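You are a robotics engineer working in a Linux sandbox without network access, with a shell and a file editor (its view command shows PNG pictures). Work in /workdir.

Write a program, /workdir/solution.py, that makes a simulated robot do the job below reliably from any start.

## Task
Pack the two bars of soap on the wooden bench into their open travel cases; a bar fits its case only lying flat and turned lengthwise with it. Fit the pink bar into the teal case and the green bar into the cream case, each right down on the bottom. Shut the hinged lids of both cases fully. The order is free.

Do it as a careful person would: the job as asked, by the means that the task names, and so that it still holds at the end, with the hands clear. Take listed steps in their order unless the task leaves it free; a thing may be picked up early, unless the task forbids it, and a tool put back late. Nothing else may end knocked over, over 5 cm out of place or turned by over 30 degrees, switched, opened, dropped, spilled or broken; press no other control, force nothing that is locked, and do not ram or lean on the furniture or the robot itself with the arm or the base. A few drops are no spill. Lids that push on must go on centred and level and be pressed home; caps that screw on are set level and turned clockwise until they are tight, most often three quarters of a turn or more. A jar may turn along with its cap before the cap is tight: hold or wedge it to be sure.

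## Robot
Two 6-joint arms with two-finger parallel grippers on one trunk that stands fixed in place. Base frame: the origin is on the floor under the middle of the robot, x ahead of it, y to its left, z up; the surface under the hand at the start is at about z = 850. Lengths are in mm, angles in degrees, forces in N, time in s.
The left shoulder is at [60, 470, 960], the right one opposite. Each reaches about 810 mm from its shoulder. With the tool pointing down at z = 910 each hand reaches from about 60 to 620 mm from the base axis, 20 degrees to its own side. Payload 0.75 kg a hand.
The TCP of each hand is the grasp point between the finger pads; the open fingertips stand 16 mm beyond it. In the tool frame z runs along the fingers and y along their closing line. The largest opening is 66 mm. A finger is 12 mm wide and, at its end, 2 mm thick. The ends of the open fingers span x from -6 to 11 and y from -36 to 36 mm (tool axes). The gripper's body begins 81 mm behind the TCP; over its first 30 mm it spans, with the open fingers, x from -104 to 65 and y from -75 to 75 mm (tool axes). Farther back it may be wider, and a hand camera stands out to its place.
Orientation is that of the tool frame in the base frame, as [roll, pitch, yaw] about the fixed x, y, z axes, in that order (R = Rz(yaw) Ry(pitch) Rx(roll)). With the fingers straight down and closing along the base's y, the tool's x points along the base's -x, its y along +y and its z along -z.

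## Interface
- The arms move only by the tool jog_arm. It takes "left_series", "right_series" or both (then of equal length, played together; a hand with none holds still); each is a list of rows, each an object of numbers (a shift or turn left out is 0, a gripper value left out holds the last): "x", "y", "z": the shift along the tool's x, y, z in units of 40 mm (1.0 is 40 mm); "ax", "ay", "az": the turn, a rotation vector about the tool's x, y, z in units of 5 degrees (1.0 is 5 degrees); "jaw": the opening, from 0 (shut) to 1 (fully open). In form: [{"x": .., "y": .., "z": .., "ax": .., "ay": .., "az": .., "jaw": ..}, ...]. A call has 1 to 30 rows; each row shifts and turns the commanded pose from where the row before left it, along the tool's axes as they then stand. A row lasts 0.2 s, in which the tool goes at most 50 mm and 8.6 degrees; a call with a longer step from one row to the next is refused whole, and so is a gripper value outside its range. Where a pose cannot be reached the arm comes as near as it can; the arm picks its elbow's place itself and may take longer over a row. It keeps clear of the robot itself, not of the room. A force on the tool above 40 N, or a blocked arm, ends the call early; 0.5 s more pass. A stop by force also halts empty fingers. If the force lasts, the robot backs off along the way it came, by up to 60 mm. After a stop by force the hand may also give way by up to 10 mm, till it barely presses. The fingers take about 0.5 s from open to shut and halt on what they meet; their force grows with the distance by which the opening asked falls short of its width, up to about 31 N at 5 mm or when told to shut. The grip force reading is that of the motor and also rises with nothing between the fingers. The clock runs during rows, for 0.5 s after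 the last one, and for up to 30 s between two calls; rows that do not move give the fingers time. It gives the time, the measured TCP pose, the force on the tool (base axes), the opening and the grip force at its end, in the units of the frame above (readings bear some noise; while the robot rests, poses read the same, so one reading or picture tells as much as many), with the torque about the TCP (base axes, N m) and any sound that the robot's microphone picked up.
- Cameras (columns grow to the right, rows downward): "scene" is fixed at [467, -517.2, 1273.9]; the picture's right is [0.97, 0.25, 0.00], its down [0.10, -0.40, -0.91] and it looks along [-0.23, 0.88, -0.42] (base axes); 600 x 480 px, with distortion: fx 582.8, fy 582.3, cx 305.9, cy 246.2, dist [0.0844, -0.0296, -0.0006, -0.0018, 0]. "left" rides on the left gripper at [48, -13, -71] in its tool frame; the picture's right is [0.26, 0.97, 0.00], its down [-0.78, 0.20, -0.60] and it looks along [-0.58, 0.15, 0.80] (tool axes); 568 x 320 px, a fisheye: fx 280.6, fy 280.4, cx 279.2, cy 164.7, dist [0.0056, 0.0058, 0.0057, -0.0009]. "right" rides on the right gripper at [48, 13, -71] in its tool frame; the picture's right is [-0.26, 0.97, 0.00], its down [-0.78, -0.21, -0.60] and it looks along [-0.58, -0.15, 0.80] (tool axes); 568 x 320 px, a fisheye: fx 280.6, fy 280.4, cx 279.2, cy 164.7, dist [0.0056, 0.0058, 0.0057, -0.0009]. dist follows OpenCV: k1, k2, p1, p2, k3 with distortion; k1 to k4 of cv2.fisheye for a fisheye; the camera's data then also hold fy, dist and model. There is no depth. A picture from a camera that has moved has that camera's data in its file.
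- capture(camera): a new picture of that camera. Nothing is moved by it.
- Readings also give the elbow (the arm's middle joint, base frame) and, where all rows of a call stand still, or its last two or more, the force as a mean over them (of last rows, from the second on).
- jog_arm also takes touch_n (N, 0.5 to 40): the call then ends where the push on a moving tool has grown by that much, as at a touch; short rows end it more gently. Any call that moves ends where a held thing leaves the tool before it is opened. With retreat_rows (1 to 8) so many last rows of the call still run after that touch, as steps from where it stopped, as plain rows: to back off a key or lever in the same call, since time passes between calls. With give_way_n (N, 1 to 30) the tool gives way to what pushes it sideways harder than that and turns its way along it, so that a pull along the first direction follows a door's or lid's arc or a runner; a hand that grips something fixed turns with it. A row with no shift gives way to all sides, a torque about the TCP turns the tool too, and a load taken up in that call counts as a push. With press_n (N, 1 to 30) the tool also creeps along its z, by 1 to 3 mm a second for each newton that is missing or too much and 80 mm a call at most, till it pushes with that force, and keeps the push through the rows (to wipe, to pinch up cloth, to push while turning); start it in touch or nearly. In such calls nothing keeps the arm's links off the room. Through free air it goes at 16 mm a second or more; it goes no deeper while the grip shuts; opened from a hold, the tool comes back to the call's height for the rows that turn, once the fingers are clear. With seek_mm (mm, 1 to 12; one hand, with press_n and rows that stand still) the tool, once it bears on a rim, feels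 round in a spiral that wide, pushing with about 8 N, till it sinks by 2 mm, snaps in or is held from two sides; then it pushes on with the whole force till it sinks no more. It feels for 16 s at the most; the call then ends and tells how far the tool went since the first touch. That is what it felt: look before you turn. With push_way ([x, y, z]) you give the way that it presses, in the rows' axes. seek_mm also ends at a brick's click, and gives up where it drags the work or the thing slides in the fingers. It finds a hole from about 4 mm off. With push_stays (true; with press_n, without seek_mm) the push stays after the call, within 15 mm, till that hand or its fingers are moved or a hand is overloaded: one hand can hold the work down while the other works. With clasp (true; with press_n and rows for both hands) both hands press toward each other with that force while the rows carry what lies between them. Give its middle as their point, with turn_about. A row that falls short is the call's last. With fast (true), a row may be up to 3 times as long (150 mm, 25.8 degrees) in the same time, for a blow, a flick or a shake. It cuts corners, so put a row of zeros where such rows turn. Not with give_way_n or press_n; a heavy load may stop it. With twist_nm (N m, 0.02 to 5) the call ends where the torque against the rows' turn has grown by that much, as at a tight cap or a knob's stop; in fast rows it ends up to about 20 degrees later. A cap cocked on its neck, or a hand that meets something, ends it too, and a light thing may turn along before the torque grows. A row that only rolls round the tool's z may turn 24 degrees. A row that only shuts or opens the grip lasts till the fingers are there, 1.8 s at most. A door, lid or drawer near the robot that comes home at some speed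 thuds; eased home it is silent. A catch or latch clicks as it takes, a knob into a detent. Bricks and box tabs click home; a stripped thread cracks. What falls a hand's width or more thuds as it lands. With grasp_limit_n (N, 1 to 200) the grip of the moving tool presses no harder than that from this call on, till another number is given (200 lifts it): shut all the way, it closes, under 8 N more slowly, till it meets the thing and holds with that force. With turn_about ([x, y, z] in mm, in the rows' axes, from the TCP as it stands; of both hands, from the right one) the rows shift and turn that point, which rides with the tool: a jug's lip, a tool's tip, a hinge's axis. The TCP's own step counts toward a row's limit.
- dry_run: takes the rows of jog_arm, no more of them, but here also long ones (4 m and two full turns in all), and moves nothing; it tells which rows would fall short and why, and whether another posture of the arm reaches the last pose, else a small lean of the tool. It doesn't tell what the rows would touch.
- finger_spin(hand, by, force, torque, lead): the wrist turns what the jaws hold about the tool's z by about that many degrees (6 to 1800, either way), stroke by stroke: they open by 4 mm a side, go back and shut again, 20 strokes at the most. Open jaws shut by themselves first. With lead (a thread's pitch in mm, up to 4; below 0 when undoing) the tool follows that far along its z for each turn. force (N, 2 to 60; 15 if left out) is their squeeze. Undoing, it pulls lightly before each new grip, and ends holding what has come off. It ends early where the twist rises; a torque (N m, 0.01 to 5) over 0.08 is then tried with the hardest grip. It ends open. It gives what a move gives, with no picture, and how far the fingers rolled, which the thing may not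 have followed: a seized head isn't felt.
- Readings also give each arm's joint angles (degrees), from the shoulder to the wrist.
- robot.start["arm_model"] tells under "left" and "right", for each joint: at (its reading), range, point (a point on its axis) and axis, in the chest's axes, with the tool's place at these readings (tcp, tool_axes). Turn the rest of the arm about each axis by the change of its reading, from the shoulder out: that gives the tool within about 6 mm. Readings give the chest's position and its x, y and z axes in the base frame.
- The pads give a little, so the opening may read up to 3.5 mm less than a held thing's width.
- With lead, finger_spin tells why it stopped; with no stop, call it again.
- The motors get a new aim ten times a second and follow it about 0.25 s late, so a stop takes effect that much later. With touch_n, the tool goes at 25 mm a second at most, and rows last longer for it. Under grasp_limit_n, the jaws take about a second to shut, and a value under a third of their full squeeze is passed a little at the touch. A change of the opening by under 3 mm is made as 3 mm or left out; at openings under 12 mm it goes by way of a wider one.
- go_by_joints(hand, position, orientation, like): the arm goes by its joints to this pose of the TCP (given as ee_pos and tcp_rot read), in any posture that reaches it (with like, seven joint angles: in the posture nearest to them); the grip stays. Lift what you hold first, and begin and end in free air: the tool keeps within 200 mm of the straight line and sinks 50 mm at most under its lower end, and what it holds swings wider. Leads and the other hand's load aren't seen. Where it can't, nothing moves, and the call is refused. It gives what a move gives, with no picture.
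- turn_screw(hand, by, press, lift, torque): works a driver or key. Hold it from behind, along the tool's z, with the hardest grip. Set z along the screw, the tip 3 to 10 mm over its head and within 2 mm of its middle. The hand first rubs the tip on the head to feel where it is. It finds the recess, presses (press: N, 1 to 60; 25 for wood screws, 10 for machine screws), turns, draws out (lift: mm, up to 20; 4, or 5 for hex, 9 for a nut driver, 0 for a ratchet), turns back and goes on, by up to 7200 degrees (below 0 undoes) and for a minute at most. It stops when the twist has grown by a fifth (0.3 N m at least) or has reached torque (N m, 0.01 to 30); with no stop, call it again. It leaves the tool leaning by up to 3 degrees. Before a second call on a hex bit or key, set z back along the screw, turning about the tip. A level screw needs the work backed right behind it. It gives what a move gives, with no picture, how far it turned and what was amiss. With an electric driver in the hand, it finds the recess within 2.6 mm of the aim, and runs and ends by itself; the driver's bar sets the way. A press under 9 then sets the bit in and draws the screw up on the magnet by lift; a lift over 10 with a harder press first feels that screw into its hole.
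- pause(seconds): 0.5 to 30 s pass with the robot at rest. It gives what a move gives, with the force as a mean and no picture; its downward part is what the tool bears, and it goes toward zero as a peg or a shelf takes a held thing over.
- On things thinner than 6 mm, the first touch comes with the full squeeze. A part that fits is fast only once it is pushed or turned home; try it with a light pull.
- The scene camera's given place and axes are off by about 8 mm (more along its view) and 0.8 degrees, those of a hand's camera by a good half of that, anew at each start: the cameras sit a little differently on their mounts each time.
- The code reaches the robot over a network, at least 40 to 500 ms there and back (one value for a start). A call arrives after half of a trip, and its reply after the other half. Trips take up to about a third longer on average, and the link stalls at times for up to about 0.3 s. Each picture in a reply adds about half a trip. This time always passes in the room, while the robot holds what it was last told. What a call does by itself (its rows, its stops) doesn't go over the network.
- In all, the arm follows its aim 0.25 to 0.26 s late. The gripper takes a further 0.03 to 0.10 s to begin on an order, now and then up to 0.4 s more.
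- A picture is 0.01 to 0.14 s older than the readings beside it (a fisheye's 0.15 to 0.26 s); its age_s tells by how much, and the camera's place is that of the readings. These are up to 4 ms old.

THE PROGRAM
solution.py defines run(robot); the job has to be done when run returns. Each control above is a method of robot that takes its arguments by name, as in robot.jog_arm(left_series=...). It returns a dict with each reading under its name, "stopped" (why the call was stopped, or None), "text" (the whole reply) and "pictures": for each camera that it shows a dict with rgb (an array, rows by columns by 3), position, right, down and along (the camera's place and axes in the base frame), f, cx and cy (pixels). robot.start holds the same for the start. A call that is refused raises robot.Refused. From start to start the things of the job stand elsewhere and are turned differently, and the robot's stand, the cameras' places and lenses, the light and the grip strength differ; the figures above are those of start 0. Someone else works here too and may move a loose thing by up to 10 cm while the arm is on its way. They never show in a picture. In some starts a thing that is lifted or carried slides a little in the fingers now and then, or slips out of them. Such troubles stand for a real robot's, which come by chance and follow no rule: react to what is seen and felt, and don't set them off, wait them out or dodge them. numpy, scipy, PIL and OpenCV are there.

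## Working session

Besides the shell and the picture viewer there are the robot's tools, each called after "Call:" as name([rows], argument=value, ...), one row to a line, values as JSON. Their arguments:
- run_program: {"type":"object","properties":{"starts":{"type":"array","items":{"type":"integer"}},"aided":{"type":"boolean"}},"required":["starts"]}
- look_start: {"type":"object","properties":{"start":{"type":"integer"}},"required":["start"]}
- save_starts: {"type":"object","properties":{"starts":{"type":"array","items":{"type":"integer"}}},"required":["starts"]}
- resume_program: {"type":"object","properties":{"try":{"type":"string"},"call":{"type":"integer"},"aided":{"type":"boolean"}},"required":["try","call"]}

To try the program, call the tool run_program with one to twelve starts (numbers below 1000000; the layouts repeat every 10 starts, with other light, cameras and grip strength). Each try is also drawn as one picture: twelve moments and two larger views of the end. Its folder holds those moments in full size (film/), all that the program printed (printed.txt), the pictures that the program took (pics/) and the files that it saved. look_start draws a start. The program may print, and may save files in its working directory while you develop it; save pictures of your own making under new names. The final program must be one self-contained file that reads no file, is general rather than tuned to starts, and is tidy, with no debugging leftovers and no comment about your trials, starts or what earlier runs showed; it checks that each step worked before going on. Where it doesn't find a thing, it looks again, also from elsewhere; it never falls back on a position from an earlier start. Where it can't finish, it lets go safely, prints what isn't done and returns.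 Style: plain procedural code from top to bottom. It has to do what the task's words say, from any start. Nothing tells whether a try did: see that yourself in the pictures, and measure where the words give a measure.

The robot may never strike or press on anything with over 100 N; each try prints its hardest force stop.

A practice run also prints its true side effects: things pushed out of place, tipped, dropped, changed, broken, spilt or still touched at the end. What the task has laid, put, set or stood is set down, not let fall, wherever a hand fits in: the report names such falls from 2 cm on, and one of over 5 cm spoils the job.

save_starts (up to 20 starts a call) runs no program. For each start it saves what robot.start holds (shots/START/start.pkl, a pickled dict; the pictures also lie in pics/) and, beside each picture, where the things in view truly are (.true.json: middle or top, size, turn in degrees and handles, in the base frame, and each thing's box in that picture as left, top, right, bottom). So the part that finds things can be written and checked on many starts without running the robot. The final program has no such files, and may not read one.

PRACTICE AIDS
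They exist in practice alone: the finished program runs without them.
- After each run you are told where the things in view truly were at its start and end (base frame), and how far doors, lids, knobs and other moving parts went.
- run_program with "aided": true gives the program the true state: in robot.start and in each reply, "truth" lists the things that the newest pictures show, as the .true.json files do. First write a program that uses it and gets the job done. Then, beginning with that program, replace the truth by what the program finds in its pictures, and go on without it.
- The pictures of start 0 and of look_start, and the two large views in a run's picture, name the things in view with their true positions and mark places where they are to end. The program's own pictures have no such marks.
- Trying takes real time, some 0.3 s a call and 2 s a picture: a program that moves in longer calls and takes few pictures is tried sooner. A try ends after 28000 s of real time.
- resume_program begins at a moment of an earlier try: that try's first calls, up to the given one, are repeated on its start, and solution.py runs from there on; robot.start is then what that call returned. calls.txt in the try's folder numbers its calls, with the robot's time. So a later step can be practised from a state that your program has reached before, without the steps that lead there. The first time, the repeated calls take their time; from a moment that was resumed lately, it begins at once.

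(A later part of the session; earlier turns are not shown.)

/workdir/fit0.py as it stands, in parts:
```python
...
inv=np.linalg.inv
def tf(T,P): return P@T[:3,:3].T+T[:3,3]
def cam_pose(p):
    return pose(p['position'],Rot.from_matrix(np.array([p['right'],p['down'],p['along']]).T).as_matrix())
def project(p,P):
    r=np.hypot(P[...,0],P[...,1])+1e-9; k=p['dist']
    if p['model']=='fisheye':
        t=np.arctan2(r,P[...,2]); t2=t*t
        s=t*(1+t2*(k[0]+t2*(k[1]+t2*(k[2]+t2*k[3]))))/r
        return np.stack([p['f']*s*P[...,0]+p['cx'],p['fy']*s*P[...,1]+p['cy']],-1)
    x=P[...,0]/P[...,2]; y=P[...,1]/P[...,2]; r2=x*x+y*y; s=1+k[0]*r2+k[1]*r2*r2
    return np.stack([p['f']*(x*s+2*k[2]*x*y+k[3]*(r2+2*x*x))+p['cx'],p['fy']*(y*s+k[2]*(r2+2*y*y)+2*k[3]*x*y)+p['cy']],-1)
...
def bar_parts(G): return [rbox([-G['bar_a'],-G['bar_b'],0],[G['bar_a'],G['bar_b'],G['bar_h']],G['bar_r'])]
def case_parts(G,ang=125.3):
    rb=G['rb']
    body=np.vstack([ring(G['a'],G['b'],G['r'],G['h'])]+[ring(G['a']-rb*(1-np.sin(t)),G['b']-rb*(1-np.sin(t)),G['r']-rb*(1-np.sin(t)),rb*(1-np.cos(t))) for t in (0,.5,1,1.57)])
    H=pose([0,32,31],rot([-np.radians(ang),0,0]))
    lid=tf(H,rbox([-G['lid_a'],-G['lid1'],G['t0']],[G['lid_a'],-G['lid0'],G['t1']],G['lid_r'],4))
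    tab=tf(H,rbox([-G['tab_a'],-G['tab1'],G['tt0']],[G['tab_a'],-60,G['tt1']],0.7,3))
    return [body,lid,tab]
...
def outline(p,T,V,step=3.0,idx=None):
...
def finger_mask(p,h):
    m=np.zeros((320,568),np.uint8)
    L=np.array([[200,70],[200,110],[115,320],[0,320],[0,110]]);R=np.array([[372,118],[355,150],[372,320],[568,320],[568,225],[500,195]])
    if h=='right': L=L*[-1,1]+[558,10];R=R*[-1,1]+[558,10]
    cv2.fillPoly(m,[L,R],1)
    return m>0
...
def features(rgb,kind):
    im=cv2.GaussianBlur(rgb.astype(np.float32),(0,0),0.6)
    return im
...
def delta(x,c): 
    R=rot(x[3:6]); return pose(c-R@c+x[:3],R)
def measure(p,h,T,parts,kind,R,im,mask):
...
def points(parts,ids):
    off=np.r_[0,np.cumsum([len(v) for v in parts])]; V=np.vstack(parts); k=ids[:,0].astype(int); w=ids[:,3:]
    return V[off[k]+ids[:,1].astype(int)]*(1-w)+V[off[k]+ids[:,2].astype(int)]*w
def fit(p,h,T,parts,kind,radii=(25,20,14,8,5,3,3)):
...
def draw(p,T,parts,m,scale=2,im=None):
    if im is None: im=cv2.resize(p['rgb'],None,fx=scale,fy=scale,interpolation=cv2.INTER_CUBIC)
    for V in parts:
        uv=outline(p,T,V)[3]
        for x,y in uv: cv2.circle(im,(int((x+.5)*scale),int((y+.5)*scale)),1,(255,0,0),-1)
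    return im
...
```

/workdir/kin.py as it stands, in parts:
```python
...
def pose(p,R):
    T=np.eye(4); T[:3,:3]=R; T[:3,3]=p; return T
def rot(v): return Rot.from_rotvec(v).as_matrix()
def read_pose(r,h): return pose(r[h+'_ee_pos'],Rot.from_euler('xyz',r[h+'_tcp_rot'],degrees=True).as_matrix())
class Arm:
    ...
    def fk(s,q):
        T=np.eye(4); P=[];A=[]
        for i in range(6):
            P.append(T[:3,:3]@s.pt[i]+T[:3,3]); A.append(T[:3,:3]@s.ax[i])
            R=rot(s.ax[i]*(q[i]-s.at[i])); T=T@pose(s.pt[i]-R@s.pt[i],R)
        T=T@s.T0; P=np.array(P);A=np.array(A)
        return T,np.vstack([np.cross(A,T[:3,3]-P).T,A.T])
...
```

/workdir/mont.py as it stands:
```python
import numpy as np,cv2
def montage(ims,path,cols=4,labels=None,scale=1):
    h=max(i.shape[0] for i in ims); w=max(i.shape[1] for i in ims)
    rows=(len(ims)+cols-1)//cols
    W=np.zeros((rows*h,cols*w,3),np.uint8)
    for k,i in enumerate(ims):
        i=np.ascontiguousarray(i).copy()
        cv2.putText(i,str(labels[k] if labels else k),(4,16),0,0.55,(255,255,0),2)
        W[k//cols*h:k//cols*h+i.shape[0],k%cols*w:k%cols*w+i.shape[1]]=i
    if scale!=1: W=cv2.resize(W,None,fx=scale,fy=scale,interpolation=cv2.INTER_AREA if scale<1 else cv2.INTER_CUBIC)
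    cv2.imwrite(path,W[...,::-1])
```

View /workdir/pics/m_004_start2.png

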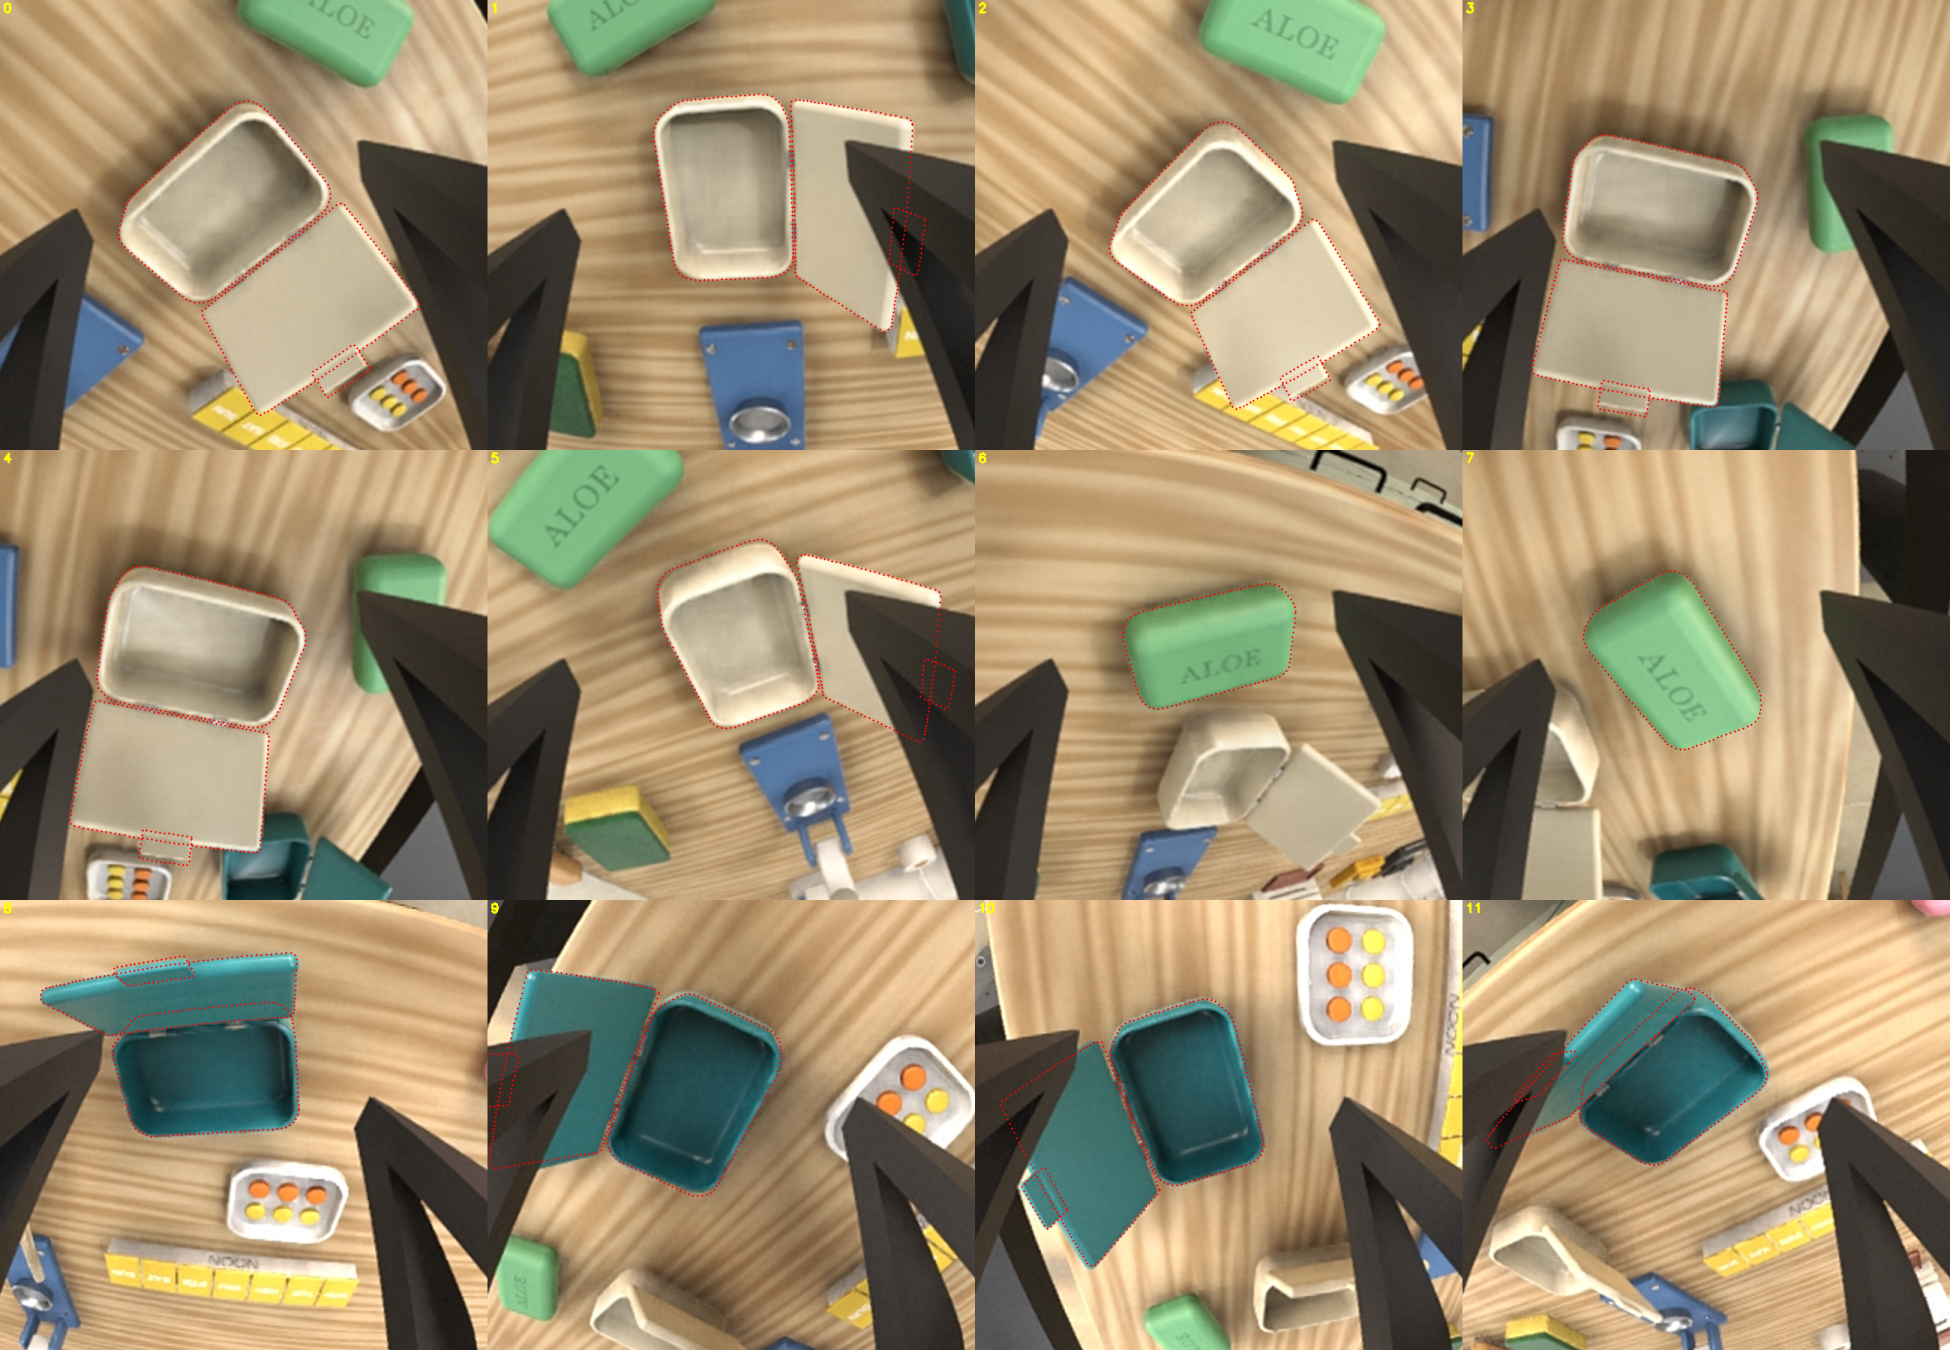

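```bash
cd /workdir; cat > a3.py <<'E'
from fit0 import *
import sys
np.set_printoptions(suppress=True,linewidth=200,precision=2)
out=pickle.load(open('fits0.pkl','rb'))
st=pickle.load(open('shots/0/start.pkl','rb')); A={h:Arm(st,h) for h in('left','right')}
def grav(a,q):
    T,Jc=a.fk(q)
    # torque proxies: lever of the wrist and of the TCP about each joint
    w=T[:3,3]-T[:3,2]*120
    Jw=Jc[:3]+np.cross(Jc[3:].T,w-T[:3,3]).T
    return -Jw[2]/np.array([1e9,500,300,100,100,1e9])
def unpack(x): return x[:6],x[6:12],x[12:18],x[18:24].reshape(2,3)
for run in ('004_start2','004_start6'):
  for h in ('right','left'):
    V=[o for o in out if o[0]==run and o[2]==h]; a=A[h]
    data=[]
    for _,k,_,kind,p,r,T,W,e in V:
        parts=bar_parts(G) if kind in('pink','green') else case_parts(G)
        m=measure(p,h,T,parts,kind,3,features(p['rgb'],kind),finger_mask(p,h))
        q=np.radians(np.array(r[h+'_joint angles'])[J]); F=a.fk(q)[0]
        data.append((p,q,inv(F)@cam_pose(p),grav(a,q),W,int(kind in('pink','green')),points(parts,m[0]),m[1],m[2],k))
    for name,use in (('offsets',0),('offsets+grav',1)):
        def errs(x):
            dq,mt,kg,ob=unpack(x); E=[]
            for p,q,M,g,W,o,P,Q,N,k in data:
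                C=a.fk(q+np.radians(dq+kg*g*use))[0]@M@pose(mt[:3],rot(np.radians(mt[3:])))
                Wo=W@pose([ob[o,0],ob[o,1],0],rot([0,0,np.radians(ob[o,2])]))
                E.append(((project(p,tf(inv(C)@Wo,P))-Q)*N).sum(1))
            return E
        def res(x): return np.r_[np.concatenate(errs(x)),x[:6]/10,x[6:9]/5,x[9:12]/.7,x[12:18]/2,x[18:]*10]
        s=least_squares(res,np.zeros(24),loss='soft_l1',f_scale=0.5)
        dq,mt,kg,ob=unpack(s.x)
        print(run,h,name,'dq',dq,'mount',mt,'kg',kg,'ob',ob.ravel())
        print('   med px',np.array([np.median(np.abs(e)) for e in errs(s.x)]))
E
python3 a3.py
```

```text
004_start2 right offsets dq [-1.15  0.21 -0.32  1.09  2.71 -5.54] mount [ 3.17 -0.61  2.17  0.38 -0.04 -0.2 ] kg [-0.  0. -0. -0. -0.  0.] ob [-3.   -3.27 -0.31 -0.03  3.68 -0.66]
   med px [0.51 0.36 0.46 0.54 0.39 0.48 0.48 0.39 0.41 0.65 0.37 0.73 0.43 0.46 0.5  0.64 0.29 0.33 0.28 0.34 0.48 0.31 0.5  0.25 0.56 0.31 0.39 0.11 0.28 0.31]
004_start2 right offsets+grav dq [-1.42  0.7  -2.13  1.11  2.75 -5.59] mount [ 3.54 -1.25  2.83  0.31 -0.1  -0.21] kg [ 0.   -0.31  1.41 -0.31 -0.    0.  ] ob [-0.11 -3.25 -0.48 -0.02  0.5  -0.94]
   med px [0.37 0.35 0.35 0.53 0.36 0.4  0.43 0.39 0.42 0.57 0.45 0.47 0.56 0.36 0.47 0.56 0.34 0.36 0.29 0.34 0.47 0.32 0.48 0.35 0.5  0.3  0.44 0.17 0.25 0.32]
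004_start2 left offsets dq [ 0.76 -0.24  0.57 -3.    0.05 -1.49] mount [-5.87  2.49 -3.96  0.1   3.36 -3.86] kg [ 0. -0.  0.  0. -0.  0.] ob [1.72 0.06 0.05 2.13 0.86 0.05]
   med px [0.39 0.48 0.66 0.8  0.46 0.85 1.19 0.5  0.58 0.8  0.96 0.57 0.5  0.56 0.73 0.33 0.74 0.5  0.93 0.7  0.42 0.32 0.28 0.46 0.43 0.27 0.33 0.43 0.27 0.35]
004_start2 left offsets+grav dq [ 0.86  0.74  2.02 -3.03  0.11  3.14] mount [-1.8   3.16 -5.13  0.1   0.61 -0.21] kg [-0.   -0.61 -1.87 -0.58  0.44  0.  ] ob [0.1  0.05 0.04 1.43 0.44 0.02]
   med px [0.42 0.43 0.71 0.83 0.44 0.78 1.13 0.45 0.68 0.78 1.05 0.52 0.55 0.58 0.79 0.36 0.69 0.61 0.95 0.77 0.48 0.29 0.28 0.46 0.39 0.27 0.33 0.45 0.27 0.42]
004_start6 right offsets dq [-0.09  0.3  -0.19 -1.3   1.45 -0.14] mount [-1.88  3.49  1.33 -0.28 -0.07 -0.79] kg [ 0. -0. -0. -0.  0.  0.] ob [ 3.88 -2.19 -0.67 -3.59  0.06 -0.32]
   med px [0.36 0.26 0.55 0.44 0.32 0.24 0.28 0.32 0.52 0.19 0.59 0.55 0.42 0.49 0.36 0.46 0.32 0.28 0.4  0.35 0.52 0.39 0.19 0.43 0.42 0.38 0.3  0.25 0.22 0.2 ]
004_start6 right offsets+grav dq [-0.09  1.02 -0.64 -1.27  1.46 -0.19] mount [-1.85  4.18  0.57 -0.27 -0.06 -0.81] kg [ 0.   -0.42  0.13 -0.5  -0.13  0.  ] ob [ 2.86 -1.27 -0.61 -2.11  0.06 -0.23]
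   med px [0.33 0.24 0.49 0.45 0.34 0.21 0.29 0.31 0.52 0.17 0.59 0.45 0.39 0.52 0.39 0.45 0.34 0.29 0.38 0.31 0.51 0.33 0.22 0.5  0.52 0.39 0.28 0.27 0.24 0.21]
004_start6 left offsets dq [ 0.46  0.16  0.13 -3.03  1.13 -3.38] mount [-0.18  1.63 -8.77  0.33  0.6  -0.27] kg [-0.  0.  0.  0. -0. -0.] ob [5.57 2.59 0.79 6.24 0.05 0.61]
   med px [0.73 0.69 0.77 1.1  0.39 0.89 0.65 0.5  0.62 0.53 1.3  0.59 0.75 0.79 2.72 0.52 0.69 0.47 0.51 0.59 0.73 0.48 0.33 0.3  0.33 0.41 0.34 0.45 0.19 0.33]
004_start6 left offsets+grav dq [ 0.42  3.27  0.83 -2.95  0.95 -3.39] mount [ -0.51   5.59 -14.96   0.19   0.67  -0.05] kg [ 0.   -1.76 -1.52 -3.   -0.67 -0.  ] ob [3.09 0.6  0.75 3.62 0.04 0.26]
   med px [0.76 0.91 0.77 0.87 0.45 0.87 0.59 0.64 0.51 0.5  0.75 0.54 0.57 0.67 1.47 0.68 0.61 0.4  0.63 0.61 0.92 0.48 0.52 0.23 0.28 0.74 0.66 0.48 0.17 0.31]
```

```bash
cd /workdir; cat > a4.py <<'E'
from fit0 import *
import fit0
from scipy.sparse import lil_matrix
np.set_printoptions(suppress=True,linewidth=200,precision=2)
out=pickle.load(open('fits0.pkl','rb'))
for kinds,keys in ((('green','pink'),['bar_r','bar_h']),(('cream',),None),(('teal',),None)):
    if keys is None: keys=['b','r','h','rb','lid_a','lid0','lid1','t0','t1','lid_r','tab_a','tab1','tt0','tt1']
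    V=[o for o in out if o[3] in kinds]; Ts=[o[6] for o in V]; g=dict(G)
    mk=bar_parts if 'green' in kinds else case_parts
    bias=0
    for it in range(3):
        parts=mk(g); A=[];b=[]; blocks=[]
        dparts=[]
        for key in keys:
            g2=dict(g); g2[key]+=0.05; dparts.append(mk(g2))
        rows=[];res=[]
        for n,o in enumerate(V):
            p=o[4];h=o[2]
            Ts[n],m,e=fit(p,h,Ts[n],parts,o[3],radii=(3,))
            ids,Q,N=m; P=tf(Ts[n],points(parts,ids)); c=P.mean(0)
            f=lambda P:((project(p,P)-Q)*N).sum(1)
            e0=f(P); w=1/np.sqrt(1+(e0/0.5)**2)
            Jp=np.array([(f(tf(delta(np.eye(6)[i]*1e-3,c),P))-e0)/1e-3 for i in range(6)]).T*w[:,None]
            Jg=np.c_[np.array([(f(tf(Ts[n],points(dp,ids)))-e0)/0.05 for dp in dparts]).T,np.ones(len(e0))]*w[:,None]
            Pj=np.eye(len(e0))-Jp@np.linalg.pinv(Jp)
            rows.append(Pj@Jg); res.append(Pj@(e0*w))
        Jg=np.vstack(rows); r=np.concatenate(res)
        H=Jg.T@Jg+np.eye(len(keys)+1)*3
        d=-np.linalg.solve(H,Jg.T@r)
        for k,v in zip(keys,d): g[k]+=v
        print(kinds,'rms %.3f'%r.std(),{k:round(float(g[k]),2) for k in keys},'bias px %.2f'%d[-1])
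    print('  sd',np.sqrt(np.diag(inv(H)))*r.std())
E
python3 a4.py
```

```text
('green', 'pink') rms 0.189 {'bar_r': 10.2, 'bar_h': 26.12} bias px 0.08
('green', 'pink') rms 0.165 {'bar_r': 10.41, 'bar_h': 26.16} bias px 0.05
('green', 'pink') rms 0.160 {'bar_r': 10.51, 'bar_h': 26.16} bias px 0.02
  sd [0.02 0.05 0.03]
('cream',) rms 0.281 {'b': 32.04, 'r': 13.49, 'h': 29.25, 'rb': 5.18, 'lid_a': 46.91, 'lid0': 0.09, 'lid1': 63.61, 't0': 0.53, 't1': 7.43, 'lid_r': 2.68, 'tab_a': 11.88, 'tab1': 73.0, 'tt0': 1.54, 'tt1': 3.99} bias px 0.48
('cream',) rms 0.242 {'b': 32.06, 'r': 14.15, 'h': 28.98, 'rb': 6.24, 'lid_a': 46.86, 'lid0': -0.12, 'lid1': 63.34, 't0': 0.27, 't1': 7.69, 'lid_r': 3.19, 'tab_a': 11.9, 'tab1': 72.11, 'tt0': 1.4, 'tt1': 4.11} bias px 0.31
('cream',) rms 0.218 {'b': 32.08, 'r': 14.4, 'h': 28.95, 'rb': 6.64, 'lid_a': 46.85, 'lid0': -0.39, 'lid1': 63.18, 't0': -0.0, 't1': 7.78, 'lid_r': 3.52, 'tab_a': 11.97, 'tab1': 71.54, 'tt0': 1.19, 'tt1': 4.28} bias px 0.16
  sd [0.01 0.03 0.06 0.07 0.02 0.07 0.05 0.06 0.05 0.05 0.03 0.06 0.09 0.06 0.04]
('teal',) rms 0.310 {'b': 32.2, 'r': 13.15, 'h': 29.14, 'rb': 4.82, 'lid_a': 46.97, 'lid0': 0.43, 'lid1': 64.46, 't0': 0.7, 't1': 7.21, 'lid_r': 2.24, 'tab_a': 11.96, 'tab1': 73.27, 'tt0': 1.48, 'tt1': 4.79} bias px -0.09
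('teal',) rms 0.283 {'b': 32.3, 'r': 13.81, 'h': 28.65, 'rb': 6.1, 'lid_a': 46.97, 'lid0': 0.6, 'lid1': 64.62, 't0': 0.88, 't1': 7.53, 'lid_r': 2.4, 'tab_a': 11.92, 'tab1': 72.93, 'tt0': 1.49, 'tt1': 5.03} bias px 0.03
('teal',) rms 0.261 {'b': 32.33, 'r': 14.2, 'h': 28.45, 'rb': 6.86, 'lid_a': 46.98, 'lid0': 0.6, 'lid1': 64.7, 't0': 0.84, 't1': 7.65, 'lid_r': 2.63, 'tab_a': 11.89, 'tab1': 72.85, 'tt0': 1.45, 'tt1': 4.94} bias px -0.00
  sd [0.02 0.05 0.08 0.1  0.03 0.08 0.07 0.07 0.05 0.05 0.03 0.08 0.1  0.06 0.05]
```

```bash
cd /workdir; python3 -c "
import pickle
from mont import *
log=pickle.load(open('runs/004_start2/log.pkl','rb'))
ims=[]
for i in [35,31,32,70,66,67]:
    im=log[i][3]['pictures'][log[i][0]]['rgb']
    print(i,log[i][2][log[i][0]+'_finger_gap'])
    im=(255*(im/255.)**0.55).astype(np.uint8)
    ims.append(cv2.resize(im,None,fx=1.7,fy=1.7,interpolation=cv2.INTER_CUBIC))
montage([ims[i] for i in (0,3,1,4,2,5)],'pics/m.png',2)
from PIL import Image
a=Image.open('shots/5/pics/000_scene.png').crop((90,60,440,250)).resize((1400,760),Image.LANCZOS)
b=Image.open('shots/2/pics/000_scene.png').crop((40,70,250,240)).resize((840,680),Image.LANCZOS)
W=Image.new('RGB',(2240,760));W.paste(a,(0,0));W.paste(b,(1400,0));W.point(lambda v:255*(v/255)**0.6).save('pics/z.png')
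"
```

```text
35 65.9
31 49.9
32 33.1
70 65.5
66 49.9
67 33.1
```

View /workdir/pics/m.png

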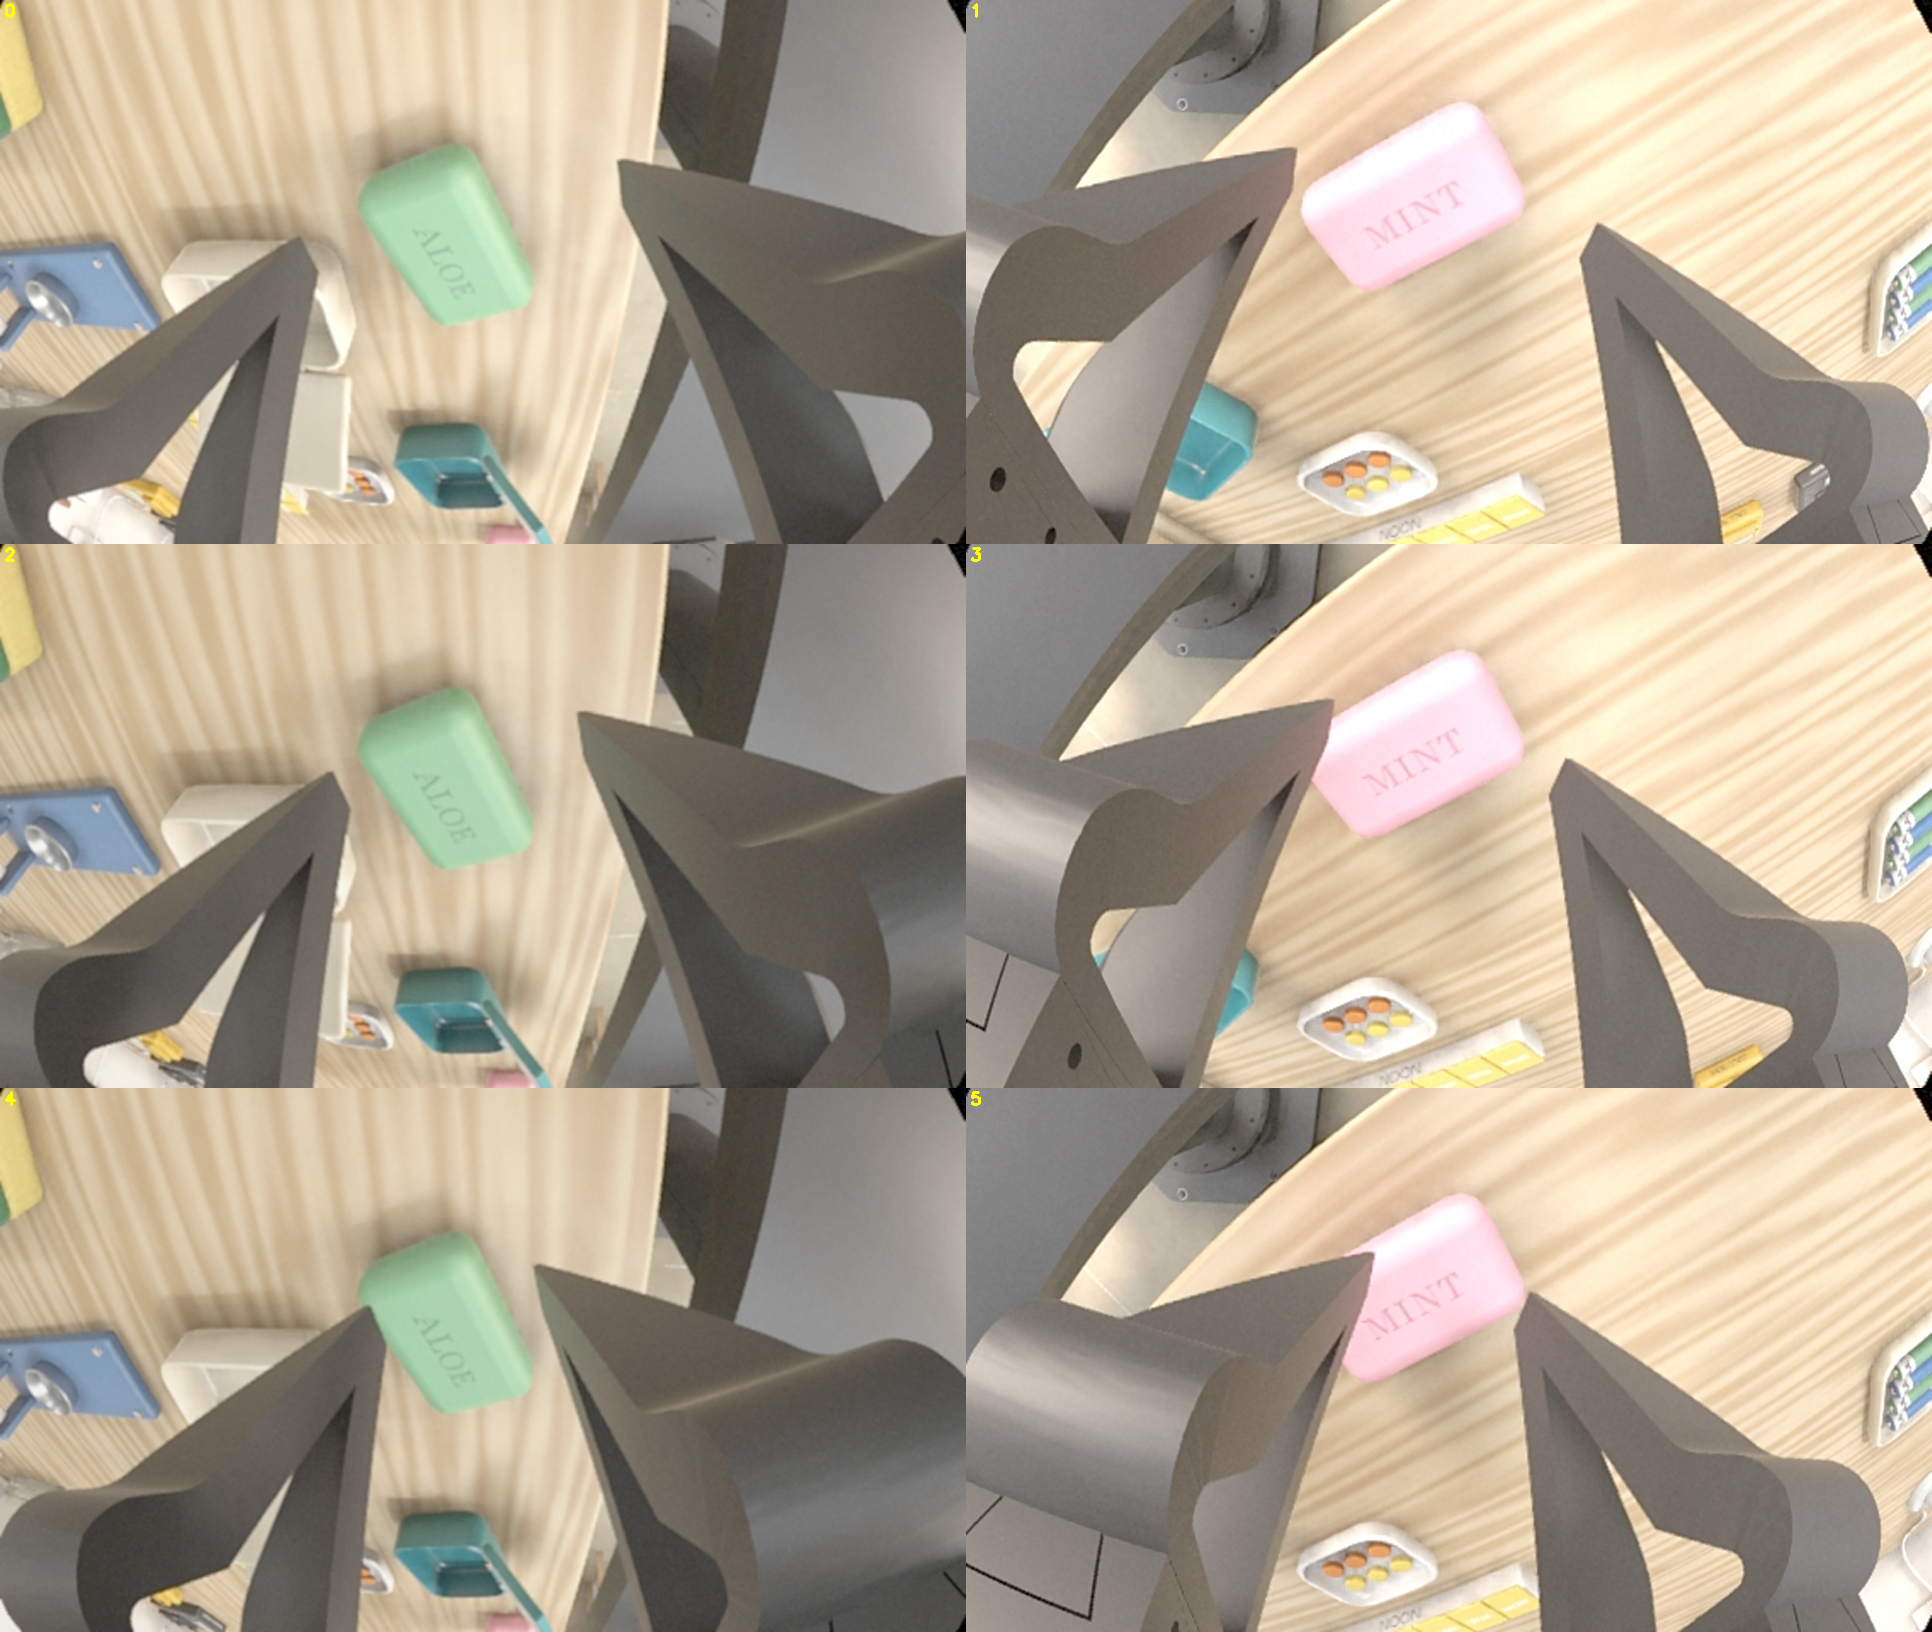

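View /workdir/pics/z.png

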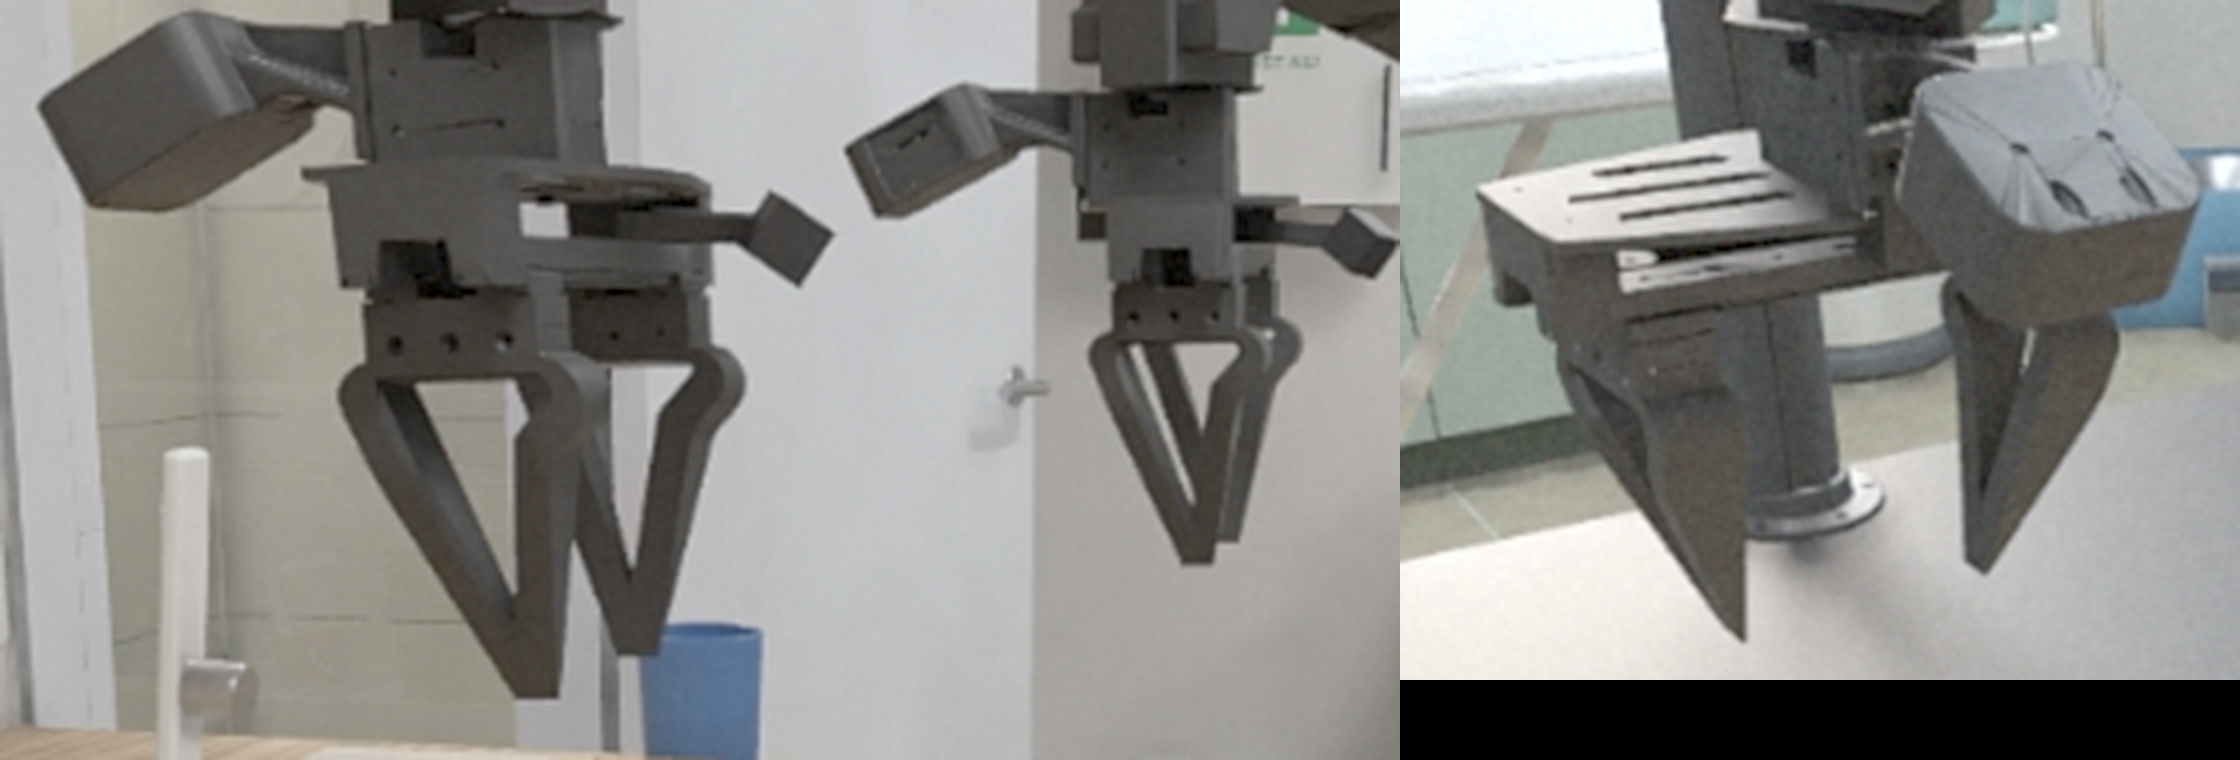

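```bash
cd /workdir; cat > a5.py <<'E'
from fit0 import *
from mont import montage
np.set_printoptions(suppress=True,linewidth=200,precision=2)
F=dict(x0=-2.,x1=8.,t0=1.,x2=-26.,x3=16.,ta=20.,tb=20.,y0=0.)
def finger_parts(F,gap):
    v=np.array([[F['x0'],0,16],[F['x1'],0,16],[F['x0'],F['t0'],16],[F['x1'],F['t0'],16],[F['x2'],0,-30],[F['x3'],0,-30],[F['x2'],F['ta'],-30],[F['x3'],F['tb'],-30]])+[0,gap/2+F['y0'],0]
    return [v,v*[1,-1,1]]
groups=[]
for s in range(20):
    d=pickle.load(open(f'shots/{s}/start.pkl','rb'))
    for h in('left','right'): groups.append([(d['pictures'][h],d[h+'_finger_gap'],inv(cam_pose(d['pictures'][h]))@read_pose(d,h))])
for run in ('004_start2','004_start6'):
    log=pickle.load(open(f'runs/{run}/log.pkl','rb'))
    for h in('left','right'):
        groups.append([(c['pictures'][h],r[h+'_finger_gap'],inv(cam_pose(c['pictures'][h]))@read_pose(r,h)) for hh,T,r,c in log if hh==h and T is None and r[h+'_finger_gap']>10])
print(inv(groups[0][0][2]),inv(groups[1][0][2]))
def meas(p,T,parts,R):
    im=cv2.GaussianBlur(p['rgb'].astype(np.float32),(0,0),0.6).mean(2); ids=[];Q=[];N=[]
    for k,V in enumerate(parts):
        i,j,w,uv,n=outline(p,T,V,2.0)
        P=V[i]*(1-w)+V[j]*w
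        ok=(P[:,2]>-15)&(uv[:,1]<310)&(uv[:,0]>5)&(uv[:,0]<563)
        i,j,w,uv,n=i[ok],j[ok],w[ok],uv[ok],n[ok]
        s=np.arange(-R-2,R+2.01,.5); X=(uv[:,None]+n[:,None]*s[:,None]).astype(np.float32)
        pr=cv2.remap(im,X[...,0],X[...,1],cv2.INTER_LINEAR,borderMode=cv2.BORDER_REPLICATE)
        l=np.log(pr+10); g=l[:,6:]-l[:,:-6]; kk=g.argmax(1); ar=np.arange(len(kk)); ok=g[ar,kk]>0.4
        kk=np.clip(kk+3,5,len(s)-6); d=np.maximum(np.diff(pr[ar[:,None],kk[:,None]+np.arange(-5,6)],axis=1),0)**2
        dd=s[kk]+(d*(np.arange(-5,5)+.5)).sum(1)/(d.sum(1)+1e-9)*.5
        ids.append(np.c_[np.full(len(i),k),i,j,w][ok]);Q.append((uv+n*dd[:,None])[ok]);N.append(n[ok])
    return np.vstack(ids),np.vstack(Q),np.vstack(N)
X=np.zeros((len(groups),6)); keys=list(F)
D=lambda x: inv(pose(x[:3],rot(np.radians(x[3:]))))
for it,R in enumerate((30,25,20,12,8,5,3,3,3,3)):
    n=len(keys)+6*len(groups); H=np.zeros((n,n)); b=np.zeros(n); E=[]
    for gi,g in enumerate(groups):
        for p,gap,T in g:
            ids,Q,N=meas(p,D(X[gi])@T,finger_parts(F,gap),R)
            f=lambda F,x:((project(p,tf(D(x)@T,points(finger_parts(F,gap),ids)))-Q)*N).sum(1)
            e=f(F,X[gi]); w=1/(1+(e/max(.4,R/5))**2)/max(1,R/3)**2; E.append(np.median(abs(e)))
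            Jc=np.array([(f({**F,k:F[k]+.01},X[gi])-e)/.01 for k in keys]+[(f(F,X[gi]+np.eye(6)[i]*.01)-e)/.01 for i in range(6)]).T
            ix=np.r_[np.arange(len(keys)),len(keys)+6*gi+np.arange(6)]
            H[np.ix_(ix,ix)]+=Jc.T@(Jc*w[:,None]); b[ix]+=Jc.T@(e*w)
    pw=np.r_[np.zeros(len(keys)),np.tile([1/9]*3+[1/.16]*3,len(groups))]
    d=-np.linalg.solve(H+np.diag(pw+1e-3),b+pw*np.r_[np.zeros(len(keys)),X.ravel()])
    for k,v in zip(keys,d): F[k]+=v
    X+=d[len(keys):].reshape(-1,6)
    print(R,'med %.2f max %.2f'%(np.median(E),max(E)),{k:round(float(v),2) for k,v in F.items()})
print('mean',X.mean(0),'sd',X.std(0)); print(X[-4:]); print(np.abs(X).max(0))
ims=[draw(p,D(X[gi])@T,finger_parts(F,gap),None) for gi in (0,1,41,42) for p,gap,T in groups[gi][:1]]
montage(ims,'pics/m.png',2,scale=.8)
E
python3 a5.py
```

```text
[[  0.26  -0.78  -0.58  46.55]
 [  0.97   0.21   0.15 -13.09]
 [  0.    -0.6    0.8  -70.95]
 [  0.     0.     0.     1.  ]] [[ -0.26  -0.78  -0.58  48.07]
 [  0.97  -0.21  -0.15  12.82]
 [  0.    -0.6    0.8  -70.33]
 [  0.     0.     0.     1.  ]]
30 med 6.94 max 18.20 {'x0': -2.46, 'x1': 7.98, 't0': 1.17, 'x2': -6.5, 'x3': 18.2, 'ta': 20.0, 'tb': 18.5, 'y0': 0.46}
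25 med 0.99 max 4.14 {'x0': -2.35, 'x1': 8.14, 't0': 0.91, 'x2': -9.26, 'x3': 18.02, 'ta': 20.0, 'tb': 19.1, 'y0': 0.35}
20 med 0.50 max 1.58 {'x0': -2.34, 'x1': 8.04, 't0': 0.87, 'x2': -10.07, 'x3': 18.04, 'ta': 20.0, 'tb': 18.68, 'y0': 0.39}
12 med 0.41 max 1.18 {'x0': -2.53, 'x1': 7.86, 't0': 0.73, 'x2': -10.45, 'x3': 18.1, 'ta': 20.0, 'tb': 17.8, 'y0': 0.51}
8 med 0.32 max 1.11 {'x0': -2.65, 'x1': 7.73, 't0': 0.68, 'x2': -10.66, 'x3': 18.18, 'ta': 20.0, 'tb': 17.12, 'y0': 0.58}
5 med 0.28 max 1.17 {'x0': -2.76, 'x1': 7.6, 't0': 0.7, 'x2': -10.84, 'x3': 18.22, 'ta': 20.0, 'tb': 16.6, 'y0': 0.63}
3 med 0.24 max 1.24 {'x0': -2.88, 'x1': 7.45, 't0': 0.8, 'x2': -10.98, 'x3': 18.22, 'ta': 20.0, 'tb': 16.21, 'y0': 0.67}
3 med 0.18 max 1.24 {'x0': -2.93, 'x1': 7.38, 't0': 0.89, 'x2': -11.01, 'x3': 18.25, 'ta': 20.0, 'tb': 15.97, 'y0': 0.69}
3 med 0.18 max 1.24 {'x0': -2.96, 'x1': 7.33, 't0': 0.97, 'x2': -11.02, 'x3': 18.28, 'ta': 20.0, 'tb': 15.8, 'y0': 0.7}
3 med 0.17 max 1.21 {'x0': -2.97, 'x1': 7.31, 't0': 1.0, 'x2': -11.03, 'x3': 18.29, 'ta': 20.0, 'tb': 15.73, 'y0': 0.7}
mean [ 0.06  1.87 -1.8   0.16  0.09 -0.04] sd [2.68 1.82 5.13 0.3  0.8  0.43]
[[-1.17  2.   -3.23  0.47 -0.05 -0.2 ]
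 [ 2.47  0.5   2.55  0.72  0.42 -0.02]
 [ 1.57  3.99 -5.79  0.84 -0.33 -0.19]
 [-2.61  4.26  1.73  0.09  0.2   0.23]]
[ 6.24  5.88 16.42  0.84  1.52  1.18]
```

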